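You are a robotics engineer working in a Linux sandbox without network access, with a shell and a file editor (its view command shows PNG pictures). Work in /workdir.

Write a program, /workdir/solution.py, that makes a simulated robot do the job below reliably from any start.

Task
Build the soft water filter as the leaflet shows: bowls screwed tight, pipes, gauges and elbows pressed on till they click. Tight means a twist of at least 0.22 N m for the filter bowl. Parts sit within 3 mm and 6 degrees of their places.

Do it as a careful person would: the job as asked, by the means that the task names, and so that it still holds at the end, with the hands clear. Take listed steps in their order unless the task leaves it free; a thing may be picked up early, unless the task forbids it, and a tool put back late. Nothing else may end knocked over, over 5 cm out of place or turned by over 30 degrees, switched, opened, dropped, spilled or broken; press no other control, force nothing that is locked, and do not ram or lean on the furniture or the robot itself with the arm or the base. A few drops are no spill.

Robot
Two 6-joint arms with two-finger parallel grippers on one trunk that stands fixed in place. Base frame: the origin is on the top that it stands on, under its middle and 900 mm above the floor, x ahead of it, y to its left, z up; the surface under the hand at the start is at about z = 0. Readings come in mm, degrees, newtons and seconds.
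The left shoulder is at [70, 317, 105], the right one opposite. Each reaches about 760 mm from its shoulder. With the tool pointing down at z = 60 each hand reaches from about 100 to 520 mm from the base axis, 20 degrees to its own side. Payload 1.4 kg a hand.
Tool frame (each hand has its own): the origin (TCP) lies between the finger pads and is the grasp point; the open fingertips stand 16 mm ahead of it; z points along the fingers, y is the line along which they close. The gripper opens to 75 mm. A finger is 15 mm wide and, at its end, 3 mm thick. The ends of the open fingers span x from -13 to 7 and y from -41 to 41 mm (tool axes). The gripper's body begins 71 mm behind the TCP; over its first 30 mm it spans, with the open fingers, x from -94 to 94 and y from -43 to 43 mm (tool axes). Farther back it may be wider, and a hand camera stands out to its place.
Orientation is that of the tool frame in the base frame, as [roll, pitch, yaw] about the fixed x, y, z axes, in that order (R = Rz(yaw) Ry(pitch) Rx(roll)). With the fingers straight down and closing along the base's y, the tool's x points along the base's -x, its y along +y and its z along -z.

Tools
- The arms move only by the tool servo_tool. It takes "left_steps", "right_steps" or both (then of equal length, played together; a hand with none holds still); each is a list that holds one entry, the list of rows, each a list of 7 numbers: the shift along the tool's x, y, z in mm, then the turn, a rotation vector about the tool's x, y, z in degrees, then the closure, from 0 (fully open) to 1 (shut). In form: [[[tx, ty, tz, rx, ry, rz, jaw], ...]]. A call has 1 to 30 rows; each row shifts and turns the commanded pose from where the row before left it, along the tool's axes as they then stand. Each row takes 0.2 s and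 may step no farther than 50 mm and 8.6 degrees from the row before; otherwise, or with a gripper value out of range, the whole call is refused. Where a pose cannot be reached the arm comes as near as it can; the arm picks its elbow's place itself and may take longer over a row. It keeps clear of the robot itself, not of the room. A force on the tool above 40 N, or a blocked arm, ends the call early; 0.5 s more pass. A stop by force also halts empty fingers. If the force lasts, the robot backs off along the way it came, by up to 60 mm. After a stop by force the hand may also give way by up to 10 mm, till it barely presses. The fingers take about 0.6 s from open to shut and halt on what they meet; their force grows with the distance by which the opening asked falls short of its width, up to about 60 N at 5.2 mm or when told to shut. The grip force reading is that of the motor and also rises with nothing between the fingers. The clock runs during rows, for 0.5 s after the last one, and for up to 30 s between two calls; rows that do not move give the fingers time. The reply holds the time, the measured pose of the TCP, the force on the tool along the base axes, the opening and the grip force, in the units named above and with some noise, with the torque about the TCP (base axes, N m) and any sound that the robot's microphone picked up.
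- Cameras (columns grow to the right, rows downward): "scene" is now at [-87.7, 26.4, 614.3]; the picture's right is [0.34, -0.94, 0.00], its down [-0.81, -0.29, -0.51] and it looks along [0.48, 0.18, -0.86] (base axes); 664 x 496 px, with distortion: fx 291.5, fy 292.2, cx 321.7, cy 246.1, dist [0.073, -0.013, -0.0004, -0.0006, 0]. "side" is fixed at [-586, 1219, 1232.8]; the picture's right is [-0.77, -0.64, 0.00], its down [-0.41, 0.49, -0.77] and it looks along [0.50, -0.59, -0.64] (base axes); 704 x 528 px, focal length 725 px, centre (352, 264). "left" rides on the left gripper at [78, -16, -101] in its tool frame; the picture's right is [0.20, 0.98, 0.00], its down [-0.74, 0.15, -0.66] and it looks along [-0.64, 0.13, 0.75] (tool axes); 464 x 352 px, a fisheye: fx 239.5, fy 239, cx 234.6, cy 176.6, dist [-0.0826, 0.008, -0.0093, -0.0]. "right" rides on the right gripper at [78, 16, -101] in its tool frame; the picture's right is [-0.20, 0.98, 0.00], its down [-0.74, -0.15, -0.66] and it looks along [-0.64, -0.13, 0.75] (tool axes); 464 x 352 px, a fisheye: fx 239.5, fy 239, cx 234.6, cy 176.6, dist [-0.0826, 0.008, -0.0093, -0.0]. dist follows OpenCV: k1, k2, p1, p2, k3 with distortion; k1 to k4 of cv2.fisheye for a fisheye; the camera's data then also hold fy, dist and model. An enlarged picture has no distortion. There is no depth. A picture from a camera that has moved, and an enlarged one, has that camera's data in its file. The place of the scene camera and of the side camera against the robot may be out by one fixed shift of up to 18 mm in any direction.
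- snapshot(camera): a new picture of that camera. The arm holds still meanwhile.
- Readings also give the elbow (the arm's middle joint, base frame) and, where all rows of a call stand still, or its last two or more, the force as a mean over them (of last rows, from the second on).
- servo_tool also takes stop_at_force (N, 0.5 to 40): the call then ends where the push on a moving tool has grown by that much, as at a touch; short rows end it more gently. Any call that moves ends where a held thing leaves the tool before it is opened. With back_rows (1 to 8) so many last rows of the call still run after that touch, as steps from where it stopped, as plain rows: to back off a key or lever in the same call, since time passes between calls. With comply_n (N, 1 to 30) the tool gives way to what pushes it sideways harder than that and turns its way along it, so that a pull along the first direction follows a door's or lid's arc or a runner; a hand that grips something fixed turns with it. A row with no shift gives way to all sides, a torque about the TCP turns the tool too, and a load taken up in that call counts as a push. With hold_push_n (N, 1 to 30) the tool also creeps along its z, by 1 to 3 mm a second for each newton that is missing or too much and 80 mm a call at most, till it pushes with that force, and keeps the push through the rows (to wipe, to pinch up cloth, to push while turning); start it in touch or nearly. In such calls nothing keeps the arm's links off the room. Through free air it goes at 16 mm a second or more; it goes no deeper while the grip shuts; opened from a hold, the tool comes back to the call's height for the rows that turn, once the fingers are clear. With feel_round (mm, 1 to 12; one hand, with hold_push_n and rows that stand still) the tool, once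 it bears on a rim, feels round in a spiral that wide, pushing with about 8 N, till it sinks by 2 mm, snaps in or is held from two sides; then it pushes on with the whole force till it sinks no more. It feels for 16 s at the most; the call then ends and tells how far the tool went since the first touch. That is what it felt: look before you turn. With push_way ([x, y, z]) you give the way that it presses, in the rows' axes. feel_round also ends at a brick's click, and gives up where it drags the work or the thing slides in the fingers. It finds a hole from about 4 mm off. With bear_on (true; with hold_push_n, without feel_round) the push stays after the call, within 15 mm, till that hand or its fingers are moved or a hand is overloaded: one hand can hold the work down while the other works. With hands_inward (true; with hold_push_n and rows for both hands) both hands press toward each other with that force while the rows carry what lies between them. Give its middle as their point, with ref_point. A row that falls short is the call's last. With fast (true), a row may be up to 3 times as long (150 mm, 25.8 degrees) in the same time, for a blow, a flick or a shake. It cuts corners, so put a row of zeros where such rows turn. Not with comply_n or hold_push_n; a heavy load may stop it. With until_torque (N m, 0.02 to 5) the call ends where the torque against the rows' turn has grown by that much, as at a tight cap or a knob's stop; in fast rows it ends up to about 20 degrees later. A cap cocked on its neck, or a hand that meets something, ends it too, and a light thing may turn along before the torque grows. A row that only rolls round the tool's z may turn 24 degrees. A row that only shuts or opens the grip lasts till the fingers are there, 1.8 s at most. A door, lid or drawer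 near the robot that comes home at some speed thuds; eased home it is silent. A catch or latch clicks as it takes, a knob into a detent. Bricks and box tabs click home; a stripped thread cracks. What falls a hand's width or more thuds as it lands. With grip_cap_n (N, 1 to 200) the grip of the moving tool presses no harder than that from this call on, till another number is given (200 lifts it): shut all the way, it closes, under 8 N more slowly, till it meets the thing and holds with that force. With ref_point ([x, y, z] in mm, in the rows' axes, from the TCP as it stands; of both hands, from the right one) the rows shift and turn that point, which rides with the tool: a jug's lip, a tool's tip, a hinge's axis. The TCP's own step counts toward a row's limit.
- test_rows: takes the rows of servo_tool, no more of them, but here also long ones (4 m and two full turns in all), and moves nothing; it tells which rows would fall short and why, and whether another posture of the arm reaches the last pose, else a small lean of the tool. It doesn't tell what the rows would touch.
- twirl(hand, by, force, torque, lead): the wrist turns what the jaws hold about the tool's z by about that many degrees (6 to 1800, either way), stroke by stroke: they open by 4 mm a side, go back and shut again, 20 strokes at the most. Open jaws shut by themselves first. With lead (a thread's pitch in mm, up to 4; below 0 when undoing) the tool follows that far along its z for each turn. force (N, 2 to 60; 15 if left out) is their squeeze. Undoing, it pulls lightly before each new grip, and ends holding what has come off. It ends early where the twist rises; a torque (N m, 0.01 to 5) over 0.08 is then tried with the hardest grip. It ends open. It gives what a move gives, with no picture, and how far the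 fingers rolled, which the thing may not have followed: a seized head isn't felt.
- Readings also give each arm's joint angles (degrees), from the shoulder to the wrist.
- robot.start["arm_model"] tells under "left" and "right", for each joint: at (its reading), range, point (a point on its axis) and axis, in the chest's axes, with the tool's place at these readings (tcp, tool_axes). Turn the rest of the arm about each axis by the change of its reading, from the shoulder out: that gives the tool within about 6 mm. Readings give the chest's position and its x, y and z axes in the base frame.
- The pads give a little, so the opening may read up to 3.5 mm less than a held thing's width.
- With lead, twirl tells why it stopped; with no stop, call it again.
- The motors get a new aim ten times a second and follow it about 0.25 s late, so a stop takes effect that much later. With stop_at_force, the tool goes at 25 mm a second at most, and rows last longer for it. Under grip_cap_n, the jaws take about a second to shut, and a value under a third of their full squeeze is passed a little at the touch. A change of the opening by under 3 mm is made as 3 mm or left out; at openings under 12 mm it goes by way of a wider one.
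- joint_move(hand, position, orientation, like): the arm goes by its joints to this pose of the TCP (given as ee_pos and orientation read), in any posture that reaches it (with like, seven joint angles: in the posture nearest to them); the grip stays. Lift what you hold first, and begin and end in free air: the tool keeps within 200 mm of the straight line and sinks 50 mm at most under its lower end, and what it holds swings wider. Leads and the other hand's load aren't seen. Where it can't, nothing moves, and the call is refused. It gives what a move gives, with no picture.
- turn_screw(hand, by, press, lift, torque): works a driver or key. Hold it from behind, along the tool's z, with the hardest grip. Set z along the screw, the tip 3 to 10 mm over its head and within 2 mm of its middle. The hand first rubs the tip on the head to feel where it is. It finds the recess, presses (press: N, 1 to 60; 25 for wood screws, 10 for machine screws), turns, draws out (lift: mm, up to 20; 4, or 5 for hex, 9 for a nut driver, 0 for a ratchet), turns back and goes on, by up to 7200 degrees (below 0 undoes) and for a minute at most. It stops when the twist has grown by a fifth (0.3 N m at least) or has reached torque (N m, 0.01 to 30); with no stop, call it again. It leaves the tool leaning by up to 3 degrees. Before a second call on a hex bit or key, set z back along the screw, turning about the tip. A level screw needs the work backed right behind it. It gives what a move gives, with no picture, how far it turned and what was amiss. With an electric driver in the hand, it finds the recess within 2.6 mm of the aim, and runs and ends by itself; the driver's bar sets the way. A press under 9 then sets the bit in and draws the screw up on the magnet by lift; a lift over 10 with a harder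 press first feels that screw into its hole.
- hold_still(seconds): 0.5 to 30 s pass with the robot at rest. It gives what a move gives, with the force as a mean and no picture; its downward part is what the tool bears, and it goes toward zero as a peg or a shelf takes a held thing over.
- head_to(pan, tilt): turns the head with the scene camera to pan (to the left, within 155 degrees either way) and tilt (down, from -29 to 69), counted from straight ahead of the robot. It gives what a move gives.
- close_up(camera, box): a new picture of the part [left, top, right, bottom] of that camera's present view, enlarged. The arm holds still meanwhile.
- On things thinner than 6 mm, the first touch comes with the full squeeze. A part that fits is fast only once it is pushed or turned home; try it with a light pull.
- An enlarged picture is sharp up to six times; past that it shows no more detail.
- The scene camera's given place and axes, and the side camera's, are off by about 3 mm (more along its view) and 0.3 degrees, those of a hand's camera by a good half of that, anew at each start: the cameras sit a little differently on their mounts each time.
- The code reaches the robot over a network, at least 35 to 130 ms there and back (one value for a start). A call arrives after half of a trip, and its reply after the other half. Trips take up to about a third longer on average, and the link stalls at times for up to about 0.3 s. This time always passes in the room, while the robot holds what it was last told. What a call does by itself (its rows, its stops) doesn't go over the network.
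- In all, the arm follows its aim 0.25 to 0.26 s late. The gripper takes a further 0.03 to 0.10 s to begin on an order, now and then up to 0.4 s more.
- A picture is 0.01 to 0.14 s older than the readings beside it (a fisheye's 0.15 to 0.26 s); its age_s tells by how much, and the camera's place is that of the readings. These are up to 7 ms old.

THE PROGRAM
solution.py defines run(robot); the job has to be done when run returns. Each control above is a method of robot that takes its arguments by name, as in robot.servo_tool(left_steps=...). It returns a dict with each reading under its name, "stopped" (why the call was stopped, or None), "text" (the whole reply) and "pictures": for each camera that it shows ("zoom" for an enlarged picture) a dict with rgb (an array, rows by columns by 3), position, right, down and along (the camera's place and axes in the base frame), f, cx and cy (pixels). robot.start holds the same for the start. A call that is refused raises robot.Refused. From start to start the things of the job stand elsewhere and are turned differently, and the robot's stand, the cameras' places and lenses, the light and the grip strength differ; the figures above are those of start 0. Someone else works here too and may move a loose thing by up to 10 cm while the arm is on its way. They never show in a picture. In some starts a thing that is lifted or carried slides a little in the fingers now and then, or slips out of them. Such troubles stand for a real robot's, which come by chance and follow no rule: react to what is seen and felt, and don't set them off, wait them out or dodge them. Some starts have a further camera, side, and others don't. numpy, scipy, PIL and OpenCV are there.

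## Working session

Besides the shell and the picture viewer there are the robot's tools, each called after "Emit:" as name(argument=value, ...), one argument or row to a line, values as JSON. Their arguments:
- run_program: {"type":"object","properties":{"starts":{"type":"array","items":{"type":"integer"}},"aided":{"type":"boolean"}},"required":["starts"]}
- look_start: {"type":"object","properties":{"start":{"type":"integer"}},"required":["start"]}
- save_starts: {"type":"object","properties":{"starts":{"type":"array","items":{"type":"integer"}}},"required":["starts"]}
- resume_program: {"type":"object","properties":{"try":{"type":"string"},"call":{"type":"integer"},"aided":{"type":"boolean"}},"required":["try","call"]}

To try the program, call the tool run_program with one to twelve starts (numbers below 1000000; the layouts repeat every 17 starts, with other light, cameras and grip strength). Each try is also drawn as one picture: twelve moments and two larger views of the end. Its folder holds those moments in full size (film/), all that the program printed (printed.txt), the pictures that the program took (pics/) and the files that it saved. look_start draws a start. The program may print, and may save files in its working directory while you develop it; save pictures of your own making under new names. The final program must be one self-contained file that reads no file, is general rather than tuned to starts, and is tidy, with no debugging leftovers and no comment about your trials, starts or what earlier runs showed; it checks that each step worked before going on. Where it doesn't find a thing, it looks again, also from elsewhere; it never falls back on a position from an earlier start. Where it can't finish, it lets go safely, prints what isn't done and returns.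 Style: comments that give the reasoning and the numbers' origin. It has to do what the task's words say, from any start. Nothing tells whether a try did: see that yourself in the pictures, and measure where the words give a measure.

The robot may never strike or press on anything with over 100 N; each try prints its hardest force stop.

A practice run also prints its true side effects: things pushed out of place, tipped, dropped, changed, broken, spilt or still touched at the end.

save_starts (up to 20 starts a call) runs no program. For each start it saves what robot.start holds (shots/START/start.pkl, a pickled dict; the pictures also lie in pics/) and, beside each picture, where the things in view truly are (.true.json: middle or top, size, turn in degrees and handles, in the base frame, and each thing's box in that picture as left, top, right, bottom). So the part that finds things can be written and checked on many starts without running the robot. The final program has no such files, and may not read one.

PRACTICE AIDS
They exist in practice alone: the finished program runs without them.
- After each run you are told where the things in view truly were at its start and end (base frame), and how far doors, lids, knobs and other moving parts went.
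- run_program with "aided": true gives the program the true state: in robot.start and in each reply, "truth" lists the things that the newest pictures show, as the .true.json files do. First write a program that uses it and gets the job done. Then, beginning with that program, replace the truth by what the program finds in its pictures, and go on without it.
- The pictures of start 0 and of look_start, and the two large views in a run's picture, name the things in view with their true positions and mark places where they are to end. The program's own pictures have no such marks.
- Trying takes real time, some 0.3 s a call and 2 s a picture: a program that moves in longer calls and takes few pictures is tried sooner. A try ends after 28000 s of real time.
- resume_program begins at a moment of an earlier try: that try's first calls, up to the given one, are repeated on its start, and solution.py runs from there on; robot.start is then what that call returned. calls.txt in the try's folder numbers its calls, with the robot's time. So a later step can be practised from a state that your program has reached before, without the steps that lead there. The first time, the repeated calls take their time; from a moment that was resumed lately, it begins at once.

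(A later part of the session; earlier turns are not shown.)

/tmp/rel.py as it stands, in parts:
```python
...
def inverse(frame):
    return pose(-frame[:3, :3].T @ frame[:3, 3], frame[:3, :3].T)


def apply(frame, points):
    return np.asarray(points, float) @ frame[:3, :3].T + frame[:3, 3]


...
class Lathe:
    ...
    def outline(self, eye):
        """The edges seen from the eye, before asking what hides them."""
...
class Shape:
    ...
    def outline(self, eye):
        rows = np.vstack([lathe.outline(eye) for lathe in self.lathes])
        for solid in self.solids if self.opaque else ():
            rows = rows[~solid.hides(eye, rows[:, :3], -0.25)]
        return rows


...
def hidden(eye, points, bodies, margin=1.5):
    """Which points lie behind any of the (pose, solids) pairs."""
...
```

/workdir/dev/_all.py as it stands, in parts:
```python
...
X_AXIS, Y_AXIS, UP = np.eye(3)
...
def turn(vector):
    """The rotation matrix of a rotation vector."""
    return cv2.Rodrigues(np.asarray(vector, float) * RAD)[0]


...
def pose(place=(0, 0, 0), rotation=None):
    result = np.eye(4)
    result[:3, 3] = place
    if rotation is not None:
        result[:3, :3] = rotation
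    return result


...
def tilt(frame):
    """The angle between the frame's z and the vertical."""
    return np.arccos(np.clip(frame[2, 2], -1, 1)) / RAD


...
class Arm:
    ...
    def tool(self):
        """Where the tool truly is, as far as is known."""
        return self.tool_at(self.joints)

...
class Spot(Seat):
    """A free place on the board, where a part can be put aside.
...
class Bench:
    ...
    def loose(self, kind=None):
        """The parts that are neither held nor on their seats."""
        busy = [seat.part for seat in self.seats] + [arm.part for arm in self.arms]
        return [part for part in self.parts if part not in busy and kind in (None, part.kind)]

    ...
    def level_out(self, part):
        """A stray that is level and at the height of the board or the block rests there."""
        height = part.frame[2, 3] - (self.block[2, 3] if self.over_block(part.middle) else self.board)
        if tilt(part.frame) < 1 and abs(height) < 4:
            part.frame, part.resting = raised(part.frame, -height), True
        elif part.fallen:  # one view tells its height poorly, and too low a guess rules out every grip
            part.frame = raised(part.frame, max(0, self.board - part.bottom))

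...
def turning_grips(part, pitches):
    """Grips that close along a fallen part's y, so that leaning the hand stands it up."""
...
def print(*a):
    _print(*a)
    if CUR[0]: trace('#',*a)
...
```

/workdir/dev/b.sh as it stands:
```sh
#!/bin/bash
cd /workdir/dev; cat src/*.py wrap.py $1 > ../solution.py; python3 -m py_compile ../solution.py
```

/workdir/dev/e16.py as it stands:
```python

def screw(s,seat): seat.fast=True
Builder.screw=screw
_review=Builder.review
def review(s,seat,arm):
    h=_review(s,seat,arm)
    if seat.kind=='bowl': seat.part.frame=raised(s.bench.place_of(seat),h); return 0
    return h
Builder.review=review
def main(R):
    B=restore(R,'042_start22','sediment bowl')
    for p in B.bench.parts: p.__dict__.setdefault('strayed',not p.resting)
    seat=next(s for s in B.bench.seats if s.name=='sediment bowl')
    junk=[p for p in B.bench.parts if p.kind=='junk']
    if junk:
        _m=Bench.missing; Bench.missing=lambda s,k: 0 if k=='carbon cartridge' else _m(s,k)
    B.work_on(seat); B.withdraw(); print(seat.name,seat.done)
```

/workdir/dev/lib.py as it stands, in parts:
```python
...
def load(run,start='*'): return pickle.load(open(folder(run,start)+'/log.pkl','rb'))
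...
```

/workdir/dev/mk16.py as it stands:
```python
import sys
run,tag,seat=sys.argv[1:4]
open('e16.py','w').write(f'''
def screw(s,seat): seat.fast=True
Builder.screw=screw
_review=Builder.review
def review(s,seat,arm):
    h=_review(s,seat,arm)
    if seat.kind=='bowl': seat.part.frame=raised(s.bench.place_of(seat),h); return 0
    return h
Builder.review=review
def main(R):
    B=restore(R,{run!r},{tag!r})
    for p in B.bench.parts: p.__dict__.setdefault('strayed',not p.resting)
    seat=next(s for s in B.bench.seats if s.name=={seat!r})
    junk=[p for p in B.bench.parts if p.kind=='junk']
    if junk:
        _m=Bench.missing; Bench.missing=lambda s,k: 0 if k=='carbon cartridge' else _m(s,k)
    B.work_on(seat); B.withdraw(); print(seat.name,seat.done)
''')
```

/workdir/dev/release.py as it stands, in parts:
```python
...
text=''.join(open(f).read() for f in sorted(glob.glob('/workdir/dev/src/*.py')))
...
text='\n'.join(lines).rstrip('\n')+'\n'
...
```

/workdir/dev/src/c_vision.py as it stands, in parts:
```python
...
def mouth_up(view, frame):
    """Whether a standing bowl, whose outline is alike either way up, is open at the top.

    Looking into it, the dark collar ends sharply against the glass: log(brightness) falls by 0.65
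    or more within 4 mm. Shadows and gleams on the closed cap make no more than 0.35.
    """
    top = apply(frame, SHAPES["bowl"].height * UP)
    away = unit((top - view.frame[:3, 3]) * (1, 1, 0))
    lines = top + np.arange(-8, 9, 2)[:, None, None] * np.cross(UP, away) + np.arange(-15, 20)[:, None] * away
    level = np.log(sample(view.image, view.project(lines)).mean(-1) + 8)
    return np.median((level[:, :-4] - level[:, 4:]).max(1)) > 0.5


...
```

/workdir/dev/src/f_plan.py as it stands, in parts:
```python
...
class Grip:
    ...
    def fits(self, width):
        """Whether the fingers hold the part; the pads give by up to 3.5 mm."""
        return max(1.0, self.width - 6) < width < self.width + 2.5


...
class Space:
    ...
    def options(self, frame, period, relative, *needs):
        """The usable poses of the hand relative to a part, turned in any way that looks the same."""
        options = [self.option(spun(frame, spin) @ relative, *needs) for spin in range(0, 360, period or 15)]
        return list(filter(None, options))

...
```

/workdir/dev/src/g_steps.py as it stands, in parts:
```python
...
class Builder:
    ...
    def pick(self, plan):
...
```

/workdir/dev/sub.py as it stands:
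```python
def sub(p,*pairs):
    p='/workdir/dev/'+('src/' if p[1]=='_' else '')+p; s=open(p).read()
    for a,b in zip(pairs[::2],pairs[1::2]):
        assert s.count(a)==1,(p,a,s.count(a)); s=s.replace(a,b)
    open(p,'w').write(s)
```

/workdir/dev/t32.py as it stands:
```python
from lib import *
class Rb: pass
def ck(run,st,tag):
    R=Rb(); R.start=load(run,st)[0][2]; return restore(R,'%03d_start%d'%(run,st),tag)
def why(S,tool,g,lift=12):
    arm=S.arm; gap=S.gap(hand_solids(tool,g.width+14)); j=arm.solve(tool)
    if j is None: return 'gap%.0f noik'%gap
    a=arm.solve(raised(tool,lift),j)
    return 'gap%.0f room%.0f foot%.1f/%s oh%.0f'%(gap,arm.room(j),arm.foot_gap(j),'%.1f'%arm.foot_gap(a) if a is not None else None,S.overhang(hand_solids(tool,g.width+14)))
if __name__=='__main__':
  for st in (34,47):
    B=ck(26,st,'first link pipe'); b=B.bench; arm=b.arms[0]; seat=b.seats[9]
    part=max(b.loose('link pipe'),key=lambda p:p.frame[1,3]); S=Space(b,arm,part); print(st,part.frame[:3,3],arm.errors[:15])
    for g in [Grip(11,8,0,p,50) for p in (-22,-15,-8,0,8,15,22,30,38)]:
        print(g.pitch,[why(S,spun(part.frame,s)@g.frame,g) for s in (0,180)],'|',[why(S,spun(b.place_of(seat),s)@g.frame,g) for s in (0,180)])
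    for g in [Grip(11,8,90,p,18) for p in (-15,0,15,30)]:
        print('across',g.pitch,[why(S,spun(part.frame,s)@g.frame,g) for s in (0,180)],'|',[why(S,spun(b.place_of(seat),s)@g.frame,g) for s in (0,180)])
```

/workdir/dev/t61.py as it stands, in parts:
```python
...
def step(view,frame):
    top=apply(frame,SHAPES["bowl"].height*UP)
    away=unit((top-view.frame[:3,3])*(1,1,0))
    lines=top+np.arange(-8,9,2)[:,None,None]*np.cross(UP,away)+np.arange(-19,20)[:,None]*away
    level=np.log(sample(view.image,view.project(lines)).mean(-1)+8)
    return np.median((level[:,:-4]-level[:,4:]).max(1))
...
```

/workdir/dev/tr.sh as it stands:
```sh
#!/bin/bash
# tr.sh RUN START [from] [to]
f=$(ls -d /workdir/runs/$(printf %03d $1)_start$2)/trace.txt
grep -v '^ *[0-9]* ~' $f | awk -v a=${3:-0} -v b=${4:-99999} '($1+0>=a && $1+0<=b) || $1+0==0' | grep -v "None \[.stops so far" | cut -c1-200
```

```bash
cd /workdir/dev; sed -i "s/p.__dict__.setdefault('strayed',not p.resting)/p.__dict__.setdefault('strayed',True)/; s/^def main(R):/Builder.ATTEMPTS=4\ndef main(R):/" mk16.py; python3 - <<'EOF'
import re
s=open('t61.py').read().replace('np.arange(-19,20)','np.arange(-15,20)').replace('0[234]*','0[34]*').replace('R[:16]','R[:34]')
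open('t61.py','w').write(s)
EOF
python3 t61.py | cut -c1-80
cat > t63.py <<'EOF'
from t60 import *
B=ck(42,22,'sediment bowl'); b=B.bench; seat=b.seats[8]
part=b.loose('bowl')[0]; part.strayed=True; print(part.frame[:3,3])
part.frame=pose((533,343,b.board-9),part.frame[:3,:3])@pose(92*UP,turn(180*Y_AXIS)); part.resting=False; print(part.lean,part.fallen); b.level_out(part); print(part.frame[:3,3])
for place in ((533,343),(350,442)):
    part.frame[:2,3]=place; t=time.time()
    spots=[Spot(part.kind,s.local,s.cost,90,12) for s in b.spots(part,seat)]
    plan=B.plan([part],spots[:6],turning_grips(part,(-38,-32,-26,36,42,48))); print(time.time()-t)
    if plan: print(plan.arm.side,plan.grip.pitch,plan.cost,plan.pick.tool[:3,3],tilt(plan.pick.tool),plan.place.tool[:3,3],tilt(plan.place.tool))
EOF
python3 t63.py
```

```text
80
467
0.93 42 22 516   1.1] s0.71 c0.76 v0.94 q0.59 n98
0.91 43 22 3   1.4] s0.64 c0.76 v0.93 q0.53 n87
0.89 43 22 34  11.7] s0.58 c0.71 v1.00 q0.47 n85
0.89 43 22 30 13.6] s0.70 c0.79 v1.00 q0.60 n101
0.87 42 22 545  12.1] s0.59 c0.78 v1.00 q0.49 n85
0.86 43 22 517  12. ] s0.63 c0.71 v1.00 q0.50 n92
0.86 42 22 541 13.5] s0.69 c0.79 v1.00 q0.59 n101
0.84 43 22 510  12.7] s0.60 c0.78 v1.00 q0.50 n87
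0.44 41 102 294 12.5] s0.90 c0.87 v1.00 q0.82 n132
0.28 30 61 420 10. ] s0.86 c0.83 v1.00 q0.75 n125
0.28 30 61 423 10. ] s0.87 c0.77 v1.00 q0.73 n127
0.28 36 8 451 17.7] s0.77 c0.79 v1.00 q0.66 n113
0.27 33 13 422 14.5] s0.72 c0.81 v1.00 q0.62 n105
0.27 41 104 298 17.7] s0.91 c0.86 v1.00 q0.82 n134
0.26 33 13 424 14.2] s0.81 c0.78 v1.00 q0.69 n119
0.26 40 6 233 10.9] s0.80 c0.79 v1.00 q0.68 n117
0.26 36 8 453 17.4] s0.83 c0.76 v1.00 q0.69 n122
0.24 40 6 237 10.4] s0.82 c0.76 v1.00 q0.68 n119
0.23 40 11 226 12.6] s0.86 c0.73 v1.00 q0.69 n126
0.22 40 1 276  9.9] s0.82 c0.85 v1.00 q0.74 n121
0.22 41 104 294 18. ] s0.86 c0.90 v1.00 q0.80 n126
0.21 41 100 647 15.8] s0.83 c0.70 v0.98 q0.66 n120
0.20 37 78 241 18.4] s0.80 c0.82 v1.00 q0.70 n117
0.20 40 1 393 10.7] s0.86 c0.70 v1.00 q0.69 n127
0.20 40 1 397 10.1] s0.84 c0.64 v1.00 q0.63 n123
0.20 40 1 272 10.4] s0.79 c0.91 v1.00 q0.74 n116
0.19 37 78 239 18.3] s0.79 c0.83 v1.00 q0.69 n115
0.19 40 0 325 13.1] s0.82 c0.83 v1.00 q0.72 n119
0.18 42 24 444 19.9] s0.82 c0.78 v1.00 q0.70 n120
0.18 42 24 469 19.9] s0.84 c0.78 v1.00 q0.72 n123
0.17 40 0 329 12.8] s0.84 c0.77 v1.00 q0.70 n123
0.17 42 22 473  9.5] s0.86 c0.70 v0.97 q0.68 n122
0.17 34 66 643 18.9] s0.88 c0.61 v0.93 q0.64 n120
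0.17 37 86 608 20.7] s0.87 c0.68 v0.97 q0.68 n124
[0.076, 0.108, 0.146, 0.2]
[('0.93', 516), ('0.87', 545), ('0.86', 541), ('0.17', 473), ('0.12', 428), ('0.
[524.1 338.3   8.6]
180 True
[533.  343.  100.6]
15.589611768722534
left 48 17.760593735594988 [524.4 344.8  82.5] 131.99999999999997 [356.4 476.9  59.1] 150.0
15.030462503433228
left 42 2.352318840415328 [343.7 437.9  83.2] 138.0 [356.6 476.   58. ] 144.0
```

```bash
cd /workdir/dev; cat > ed.py <<'EOF'
from sub import sub
sub('src/c_vision.py','''log(brightness) falls by 0.65
    or more within 4 mm. Shadows and gleams on the closed cap make no more than 0.35.''','''log(brightness) falls by some 0.9
    within 4 mm. Shadows and gleams on the closed cap make half of that at the most.''','''.max(1)) > 0.5
''','''.max(1)) > 0.62
''')
EOF
python3 ed.py; python3 mk16.py 042_start22 "sediment bowl" "sediment bowl"; ./b.sh e16.py
```

```text
(no output)
```

Emit:
resume_program(
  try="042_start22",
  call=513,
)

```text
start 22: the program ran to its end; ended at 1294 s after 100 calls; force stops 0; side effects: none; picture: runs/044_start22/film.png
truly, at the start (base frame, mm): filter block middle [319.0, 191.0, 35.0], turned -90.0 degrees; sealing ring middle [324.0, -144.0, 19.0], turned -90.0 degrees; sediment cartridge middle [334.0, 491.0, 47.0], turned -90.0 degrees; sealing ring middle [324.0, -229.0, 19.0], turned -90.0 degrees; carbon cartridge middle [334.0, 576.0, 47.0], turned -90.0 degrees; sealing ring middle [424.0, -229.0, 19.0], turned -90.0 degrees; resin cartridge middle [334.0, 406.0, 47.0], turned -90.0 degrees; filter bowl middle [429.0, 406.0, 55.0], turned -90.0 degrees; filter bowl middle [429.0, 491.0, 55.0], turned -90.0 degrees; filter bowl middle [429.0, 576.0, 55.0], turned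 -90.0 degrees; inlet elbow middle [234.0, 568.0, 26.0], turned -90.0 degrees; outlet elbow middle [234.0, -227.0, 26.0], turned -90.0 degrees; pressure gauge middle [234.0, 491.0, 27.0], turned -90.0 degrees; link pipe middle [234.0, 413.0, 25.0], turned -90.0 degrees; pressure gauge middle [234.0, -149.0, 27.0], turned -90.0 degrees; link pipe middle [424.0, -139.0, 25.0], turned -90.0 degrees
truly, at the end (base frame, mm): filter block middle [319.0, 191.0, 35.0], turned -90.0 degrees; sealing ring middle [351.0, 281.0, 42.0], turned -26.0 degrees; sediment cartridge middle [352.0, 281.0, 77.0], turned -130.0 degrees; sealing ring middle [352.0, 190.0, 42.0], turned -59.0 degrees; carbon cartridge middle [351.0, 191.0, 77.0], turned -106.0 degrees; sealing ring middle [350.0, 102.0, 42.0], turned -95.0 degrees; resin cartridge middle [351.0, 102.0, 77.0], turned -150.0 degrees; filter bowl middle [351.0, 281.0, 98.0], turned 15.0 degrees; filter bowl middle [351.0, 101.0, 98.0], turned -135.0 degrees; filter bowl middle [351.0, 191.0, 98.0], turned -164.0 degrees; inlet elbow middle [234.0, 568.0, 26.0], turned -90.0 degrees; outlet elbow middle [234.0, -227.0, 26.0], turned -90.0 degrees; pressure gauge middle [234.0, 491.0, 27.0], turned -90.0 degrees; link pipe middle [234.0, 413.0, 25.0], turned -90.0 degrees; pressure gauge middle [234.0, -149.0, 27.0], turned -90.0 degrees; link pipe middle [424.0, -139.0, 25.0], turned -90.0 degrees
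sediment bowl: the bowl lies otherwise than planned for
sediment bowl True
cpu 54
```

```bash
cd /workdir/dev; ./tr.sh 44 22 | grep -E "SEAT|inspect|#|gripped" | cut -c1-150; python3 mk16.py 042_start24 "failed first link pipe" "first link pipe"; sed -i 's/^    B.work_on(seat)/    far=[p for p in B.bench.loose(seat.kind) if not p.fallen]\n    B.work_on(seat)/' e16.py; sed -i 's/ATTEMPTS=4/ATTEMPTS=5/' e16.py; ./b.sh e16.py
```

```text
   0  SEAT free spot left [524.1 338.3   8.6] pitch 45 yaw -11.6 30.0 cost 1.7 14.8 0.00
   3    inspect bowl [ 9.8  4.7 -7.4 -0.5 -2.5  0. ] [534.  343.    1.2] s0.66 c0.77 v0.93 q0.55 n90
   3  # sediment bowl: the bowl lies otherwise than planned for
   6  SEAT free spot left [532.7 343.2 100.6] pitch 48 yaw -11.6 -75.0 cost 2.1 14.8 0.58
   9    inspect bowl [-1.4  1.  -8.   0.2 -1.1  0.2] [531.2 344.2  92.6] s0.83 c0.70 v0.90 q0.66 n91
  13    inspect bowl [-0.9 -1.1 -1.3  0.3 -1.2 -0.3] [531.7 343.2  92. ] s0.84 c0.72 v1.00 q0.67 n102
  19    gripped 54.4 58.1
  29  SEAT free spot left [361.9 458.6  36.9] pitch -26 yaw -254.9 30.0 cost 2.3 13.7 0.00
  34    inspect bowl [ 4.1 -8.9  1.6 -0.4 -0.1  0.3] [366.1 449.7  38.5] s0.82 c0.66 v1.00 q0.62 n103
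  38    inspect bowl [ 0.9 -1.6  0.4 -0.1 -0.  -0.1] [366.9 448.4  38.7] s0.83 c0.65 v1.00 q0.62 n104
  47    gripped 52.7 57.6
  58  SEAT sediment bowl left [342.1 436.5   8.6] pitch 15 yaw 29.9 -0.02 cost 0.01 0.00 0.33
  61    inspect bowl [-1.8 -0.2  0.2 -0.5  0.3  0. ] [340.3 436.3   8.8] s0.86 c0.81 v1.00 q0.75 n126
  66    inspect bowl [-0.2 -0.   0.5 -0.4  0.1  0. ] [340.5 436.9   9.3] s0.82 c0.76 v1.00 q0.68 n120
  71    gripped 52.7 57.9
 100  # sediment bowl True
```

Emit:
resume_program(
  try="042_start24",
  call=637,
)

```text
start 24: the program ran to its end; ended at 1518 s after 140 calls; force stops 0; side effects: none; picture: runs/045_start24/film.png
truly, at the start (base frame, mm): filter block middle [293.0, 188.0, 35.0], turned -91.0 degrees; sealing ring middle [291.0, -147.0, 19.0], turned -91.0 degrees; sediment cartridge middle [314.0, 487.0, 47.0], turned -91.0 degrees; sealing ring middle [289.0, -232.0, 19.0], turned -91.0 degrees; carbon cartridge middle [316.0, 572.0, 47.0], turned -91.0 degrees; sealing ring middle [389.0, -235.0, 19.0], turned -91.0 degrees; resin cartridge middle [313.0, 402.0, 47.0], turned -91.0 degrees; filter bowl middle [408.0, 400.0, 55.0], turned -91.0 degrees; filter bowl middle [409.0, 485.0, 55.0], turned -91.0 degrees; filter bowl middle [411.0, 570.0, 55.0], turned -91.0 degrees; inlet elbow middle [216.0, 567.0, 26.0], turned -91.0 degrees; outlet elbow middle [199.0, -228.0, 26.0], turned -91.0 degrees; pressure gauge middle [214.0, 489.0, 27.0], turned -91.0 degrees; link pipe middle [213.0, 411.0, 25.0], turned -91.0 degrees; pressure gauge middle [201.0, -151.0, 27.0], turned -91.0 degrees; link pipe middle [391.0, -145.0, 25.0], turned -91.0 degrees
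truly, at the end (base frame, mm): filter block middle [293.0, 187.0, 35.0], turned -91.0 degrees; sealing ring middle [327.0, 277.0, 42.0], turned -17.0 degrees; sediment cartridge middle [327.0, 277.0, 77.0], turned -136.0 degrees; sealing ring middle [326.0, 186.0, 42.0], turned -75.0 degrees; carbon cartridge middle [326.0, 187.0, 77.0], turned -86.0 degrees; sealing ring middle [322.0, 97.0, 42.0], turned -17.0 degrees; resin cartridge middle [323.0, 97.0, 77.0], turned -151.0 degrees; filter bowl middle [325.0, 187.0, 98.0], turned -123.0 degrees; filter bowl middle [327.0, 277.0, 98.0], turned -106.0 degrees; filter bowl middle [323.0, 97.0, 98.0], turned 179.0 degrees; inlet elbow middle [216.0, 567.0, 26.0], turned -91.0 degrees; outlet elbow middle [200.0, -228.0, 26.0], turned -91.0 degrees; pressure gauge middle [215.0, 489.0, 27.0], turned -91.0 degrees; link pipe middle [248.0, 232.0, 55.0], turned 89.0 degrees; pressure gauge middle [201.0, -151.0, 27.0], turned -91.0 degrees; link pipe middle [391.0, -145.0, 25.0], turned -91.0 degrees
first link pipe: the link pipe has fallen over and cannot be stood up
first link pipe True
cpu 47
```

```bash
cd /workdir/dev; ./tr.sh 45 24 | grep -E "SEAT|inspect|#|gripped|push|found|!" | cut -c1-150; python3 mk16.py 042_start29 "failed carbon cartridge" "carbon cartridge"; ./b.sh e16.py
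```

```text
   0    push left [206.6 286.6  38.2] [206.6 360.6  38.2] -90.0 180.0 4.1
  10  # first link pipe: the link pipe has fallen over and cannot be stood up
  25    found link pipe [201.  375.7  28.3] 90 -172.7 90.0 0.84
  25  SEAT free spot left [216.8 377.7  28.6] pitch 12 yaw -262.7 89.0 cost 0.00 2.7 2.6
  30    inspect link pipe [-0.1  1.2 -1.3  2.3 -0.  -0.6] [216.7 378.9  27.4] s0.88 c0.84 v1.00 q0.79 n166
  36    inspect link pipe [-0.1  0.6  0.3  1.3 -0.2  0.7] [216.6 379.5  27.6] s0.92 c0.72 v1.00 q0.74 n171
  40    gripped 31.3 59.1
  48  SEAT free spot left [374.3 438.7  28.6] pitch 36 yaw -0.85 -61.0 cost 0.92 2.3 0.48
  52    inspect link pipe [-0.2 -0.2  0.3  0.   0.2  0.5] [374.  438.5  28.9] s0.93 c0.87 v1.00 q0.85 n158
  56    inspect link pipe [ 0.6 -1.4  0.1  0.1  0.3 -0.3] [374.7 437.1  29.1] s0.92 c0.75 v1.00 q0.76 n155
  61    gripped 48.3 58.5
  71  SEAT first link pipe left [301.7 526.3  19.7] pitch 22 yaw -239.8 -1.0 cost 0.16 0.63 4.4
  75    inspect link pipe [-0.8 -1.7  0.   0.   0.   0.4] [300.8 524.6  19.7] s0.94 c0.59 v1.00 q0.67 n166
  80    inspect link pipe [-0.  -0.3  0.2  0.  -0.1 -0.1] [300.9 524.4  19.9] s0.94 c0.59 v1.00 q0.67 n167
  84    gripped 48.7 59.2
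 129    gripped 48.7 59.6
 132     ! servo_tool None ['heard: snap']
 140  # first link pipe True
```

Emit:
resume_program(
  try="042_start29",
  call=483,
)

```text
start 29: the program ran to its end; ended at 1191 s after 97 calls; force stops 0; side effects: none; picture: runs/046_start29/film.png
truly, at the start (base frame, mm): filter block middle [318.0, 188.0, 35.0], turned -91.0 degrees; sealing ring middle [314.0, -147.0, 19.0], turned -91.0 degrees; sediment cartridge middle [340.0, 488.0, 47.0], turned -91.0 degrees; sealing ring middle [312.0, -232.0, 19.0], turned -91.0 degrees; carbon cartridge middle [342.0, 573.0, 47.0], turned -91.0 degrees; sealing ring middle [412.0, -234.0, 19.0], turned -91.0 degrees; resin cartridge middle [338.0, 403.0, 47.0], turned -91.0 degrees; filter bowl middle [433.0, 400.0, 55.0], turned -91.0 degrees; filter bowl middle [435.0, 485.0, 55.0], turned -91.0 degrees; filter bowl middle [437.0, 570.0, 55.0], turned -91.0 degrees; inlet elbow middle [242.0, 567.0, 26.0], turned -91.0 degrees; outlet elbow middle [222.0, -227.0, 26.0], turned -91.0 degrees; pressure gauge middle [240.0, 490.0, 27.0], turned -91.0 degrees; link pipe middle [238.0, 412.0, 25.0], turned -91.0 degrees; pressure gauge middle [224.0, -150.0, 27.0], turned -91.0 degrees; link pipe middle [415.0, -144.0, 25.0], turned -91.0 degrees
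truly, at the end (base frame, mm): filter block middle [318.0, 188.0, 35.0], turned -91.0 degrees; sealing ring middle [352.0, 277.0, 42.0], turned -13.0 degrees; sediment cartridge middle [252.0, -50.0, 47.0], turned 175.0 degrees; sealing ring middle [348.0, 98.0, 42.0], turned -35.0 degrees; carbon cartridge middle [350.0, 187.0, 77.0], turned -28.0 degrees; sealing ring middle [349.0, 188.0, 42.0], turned -49.0 degrees; resin cartridge middle [347.0, 98.0, 77.0], turned -137.0 degrees; filter bowl middle [433.0, 400.0, 55.0], turned -91.0 degrees; filter bowl middle [435.0, 485.0, 55.0], turned -91.0 degrees; filter bowl middle [437.0, 570.0, 55.0], turned -91.0 degrees; inlet elbow middle [242.0, 567.0, 26.0], turned -91.0 degrees; outlet elbow middle [222.0, -227.0, 26.0], turned -91.0 degrees; pressure gauge middle [240.0, 490.0, 27.0], turned -91.0 degrees; link pipe middle [238.0, 412.0, 25.0], turned -91.0 degrees; pressure gauge middle [224.0, -150.0, 27.0], turned -91.0 degrees; link pipe middle [415.0, -144.0, 25.0], turned -91.0 degrees
carbon cartridge True
cpu 27
```

```bash
cd /workdir/dev; ./tr.sh 46 29 | grep -E "SEAT|inspect|#|gripped|push|found|!" | cut -c1-150; diff -r src_041 src
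```

```text
   0  SEAT free spot left [351.4 513.5  31.2] pitch 36 yaw 68.0 -121.0 cost 0.92 1.8 1.5
   3    inspect carbon cartridge [-1.3 -0.5 -0.4  0.2 -0.1  0.3] [350.1 513.   30.8] s0.96 c0.83 v0.76 q0.84 n70
  13    inspect carbon cartridge [ 0.3 -1.  -0.1  0.1 -0.1 -0.1] [350.5 512.   30.9] s0.92 c0.79 v1.00 q0.78 n88
  18    gripped 36.7 59.6
  31  SEAT free spot right [399.4 -12.1  31.2] pitch 42 yaw 58.9 -76.0 cost 1.4 0.03 0.78
  38    inspect carbon cartridge [-0.   1.2 -0.4  0.  -0.  -0.1] [399.3 -10.9  30.8] s0.94 c0.95 v1.00 q0.90 n90
  46    inspect carbon cartridge [ 0.6 -1.1  0.3 -0.2  0.1 -0.2] [399.9 -12.1  31.2] s0.91 c0.92 v1.00 q0.85 n87
  51    gripped 36.7 60.3
  62  SEAT carbon cartridge left [351.7 -50.6  12.7] pitch 15 yaw -45.9 -16.0 cost 0.01 0.00 0.00
  67    inspect carbon cartridge [ 1.1 -2.3 -0.8  0.   0.  -0. ] [352.9 -52.9  11.9] s0.88 c0.84 v1.00 q0.78 n84
  72    inspect carbon cartridge [ 1.  -1.8 -0.3 -1.2 -1.  -0. ] [353.9 -54.7  12.1] s0.90 c0.86 v1.00 q0.81 n86
  78    gripped 36.7 59.5
  97  # carbon cartridge True
diff -r src_041/c_vision.py src/c_vision.py
240a241,253
> def mouth_up(view, frame):
>     """Whether a standing bowl, whose outline is alike either way up, is open at the top.
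> 
>     Looking into it, the dark collar ends sharply against the glass: log(brightness) falls by some 0.9
>     within 4 mm. Shadows and gleams on the closed cap make half of that at the most.
>     """
>     top = apply(frame, SHAPES["bowl"].height * UP)
>     away = unit((top - view.frame[:3, 3]) * (1, 1, 0))
>     lines = top + np.arange(-8, 9, 2)[:, None, None] * np.cross(UP, away) + np.arange(-15, 20)[:, None] * away
>     level = np.log(sample(view.image, view.project(lines)).mean(-1) + 8)
>     return np.median((level[:, :-4] - level[:, 4:]).max(1)) > 0.62
> 
> 
diff -r src_041/e_bench.py src/e_bench.py
69a70
>         self.strayed = not resting
86c87
<         return max((0, *self.shape.leans), key=lambda lean: turn(lean * Y_AXIS)[2] @ self.frame[2, :3])
---
>         return max((0, 180, *self.shape.leans), key=lambda lean: turn(lean * Y_AXIS)[2] @ self.frame[2, :3])
263a265,270
>     def in_view(self, arm, part):
>         """Whether enough of a part's outline shows to the hand's camera past the known things."""
>         eye = (arm.tool @ arm.mount)[:3, 3]
>         points = apply(part.frame, part.shape.outline(apply(inverse(part.frame), eye))[:, :3])
>         return hidden(eye, points, self.bodies(part)).mean() < 0.7
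> 
349a357,358
>         elif part.fallen:  # one view tells its height poorly, and too low a guess rules out every grip
>             part.frame = raised(part.frame, max(0, self.board - part.bottom))
diff -r src_041/f_plan.py src/f_plan.py
73a74,75
>     if part.kind == "bowl" and part.lean == 180:  # by its upper end, or that would meet the palm
>         point = 0, 0, 28
179,180c181,182
<         period = 360 if part.fallen or part.kind == "gauge" else part.shape.period
<         return self.options(part.frame, period, grip.frame, (grip.width + 14, grip.width), 12)
---
>         any_side = part.lean == 180 or not (part.fallen or part.kind == "gauge")
>         return self.options(part.frame, part.shape.period if any_side else 360, grip.frame, (grip.width + 14, grip.width), 12)
diff -r src_041/g_steps.py src/g_steps.py
161a162,163
>         if part.kind == "bowl" and part.strayed and not part.fallen and mouth_up(view, fit.frame):
>             seen, part.resting = seen @ pose(shape.height * UP, turn(180 * Y_AXIS)), False
179c181,182
<         self.inspect(arm, part, 1.5)
---
>         if bench.in_view(arm, part):  # from lower down, a tall neighbour may hide it
>             self.inspect(arm, part, 1.5)
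375c378
<         """Moves the nearest neighbour that can be moved away from a part that no hand gets at."""
---
>         """Frees a part that no hand gets at: moves its nearest neighbour away, or else pushes it out."""
383a387,423
>         if part.strayed and not self.bench.over_block(part.middle):
>             self.push_out(part)
> 
>     def pushes(self, arm, part):
>         """Yields the ways to slide a part 60 mm with the shut fingers, as (cost, arm, first pose, last pose)."""
>         bench = self.bench
>         beside, apart = Space(bench, arm), Space(bench, arm, part)
>         lifted = raised(part.frame, bench.board + 3 - part.bottom)
>         for way in circle(12):
>             end = part.middle + 60 * way
>             slid = [(pose(run * way) @ lifted, part.shape.solids) for run in (15, 30, 45, 60)]
>             if apart.gap(slid) < -1 or outside(bench.kit, end) > max(0, outside(bench.kit, part.middle)):
>                 continue
>             room = min([np.linalg.norm((apart.cloud - end)[:, :2], axis=1).min()]
>                        + [np.linalg.norm((end - other.base)[:2]) - 140 for other in bench.arms])
>             start = part.middle + way * ((apply(part.frame, part.shape.corners) - part.middle) @ way).min() - 14 * way
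>             for yaw, pitch in itertools.product(range(0, 360, 90), (0, 15, 30)):
>                 grip = Grip(2.5, 2, heading(way) + yaw, pitch, 0)
>                 tools = [pose((*(start + run * way)[:2], bench.board)) @ grip.frame for run in (0, 37, 74)]
>                 options = [space.option(tool, (0, 0), 30) for space, tool in zip((beside, apart, apart), tools)]
>                 if all(options):
>                     yield sum(option.cost for option in options) - min(room, 80) / 4, arm, tools[0], tools[-1]
> 
>     def push_out(self, part):
>         """Slides a part along the board to where there is more room, and leaves it to be sought there."""
>         bench = self.bench
>         ways = [way for arm in bench.arms for way in self.pushes(arm, part)]
>         if ways:
>             _, arm, first, last = min(ways, key=lambda way: way[0])
>             trace("  push", arm.side, first[:3, 3], last[:3, 3], heading(first[:3, 1]) - 90, tilt(first), _)
>             arm.set_fingers(0, 15)
>             self.travel(arm, self.over(first, part))
>             bench.sight_block(arm, vital=False)
>             arm.descend(first, 2)
>             bench.forget(part)
>             arm.move(last, 8)
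>             arm.move(raised(arm.tool, part.shape.height))
```

```bash
cd /workdir/dev; cat > ed.py <<'EOF'
from sub import sub
sub('src/f_plan.py','''        return self.options(part.frame, part.shape.period if any_side else 360, grip.frame, (grip.width + 14, grip.width), 12)
''','''        period = part.shape.period if any_side else 360
        return self.options(part.frame, period, grip.frame, (grip.width + 14, grip.width), 12)
''')
EOF
python3 ed.py; cat > t64.py <<'EOF'
from lib import *
import os
from multiprocessing import Pool
def job(d):
    run,st=os.path.basename(d).split('_start'); run=int(run); out=[]
    try: L=load(run,st); F=fits(run,st,L)
    except Exception as e: return out
    prev=None
    for f in F:
        if f.text.strip().startswith('inspect'):
            frame=prev.frame if prev is not None and prev.kind==f.kind and f.call-prev.call<12 and np.linalg.norm(prev.frame[:3,3]-f.guess[:3,3])<80 else f.guess
            eye=f.vs[0][1][:3,3]
            pts=apply(frame,f.shape.outline(apply(inverse(frame),eye))[:,:3])
            out.append((hidden(eye,pts,f.bodies).mean(),run,st,f.call,f.kind,f.text[-30:])); prev=f
    return out
if __name__=='__main__':
    D=[d for d in sorted(glob.glob('/workdir/runs/0[34]*_start*')) if os.path.exists(d+'/fits.pkl')]
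    with Pool(2) as p: R=sum(p.map(job,D),[])
    R.sort(reverse=True); print(len(R))
    for r in R[:16]: print('%.2f'%r[0],*r[1:])
EOF
python3 t64.py; python3 release.py /tmp/rel.py; ./b.sh e12.py
```

```text
2748
1.00 42 29 436 carbon cartridge .6] s0.22 c0.27 v0.28 q0.06 n6
1.00 42 29 405 carbon cartridge .6] s0.54 c0.01 v0.14 q0.04 n7
1.00 42 29 374 carbon cartridge .1] s0.23 c0.10 v0.32 q0.05 n7
1.00 42 29 343 carbon cartridge .6] s0.21 c0.08 v0.34 q0.05 n7
1.00 42 29 312 carbon cartridge .1] s0.30 c0.13 v0.28 q0.07 n8
0.61 40 11 131 carbon cartridge 3] s1.00 c0.84 v0.38 q0.67 n36
0.56 40 11 125 carbon cartridge 8] s0.93 c0.80 v0.44 q0.70 n39
0.53 42 29 365 carbon cartridge 9] s0.98 c0.93 v0.48 q0.89 n45
0.52 42 29 427 carbon cartridge 8] s0.98 c0.94 v0.49 q0.92 n46
0.52 42 29 334 carbon cartridge 8] s0.98 c0.95 v0.48 q0.90 n45
0.52 42 29 303 carbon cartridge 9] s0.98 c0.93 v0.49 q0.91 n46
0.51 42 29 396 carbon cartridge 9] s0.98 c0.94 v0.49 q0.92 n46
0.38 36 1 119 ring 3] s0.97 c0.78 v0.74 q0.82 n92
0.35 36 1 127 ring 6] s0.99 c0.63 v0.64 q0.73 n81
0.35 36 1 124 ring 6] s0.95 c0.80 v0.62 q0.82 n76
0.34 40 6 136 carbon cartridge 3] s0.92 c0.76 v0.66 q0.77 n58
2426 lines
```

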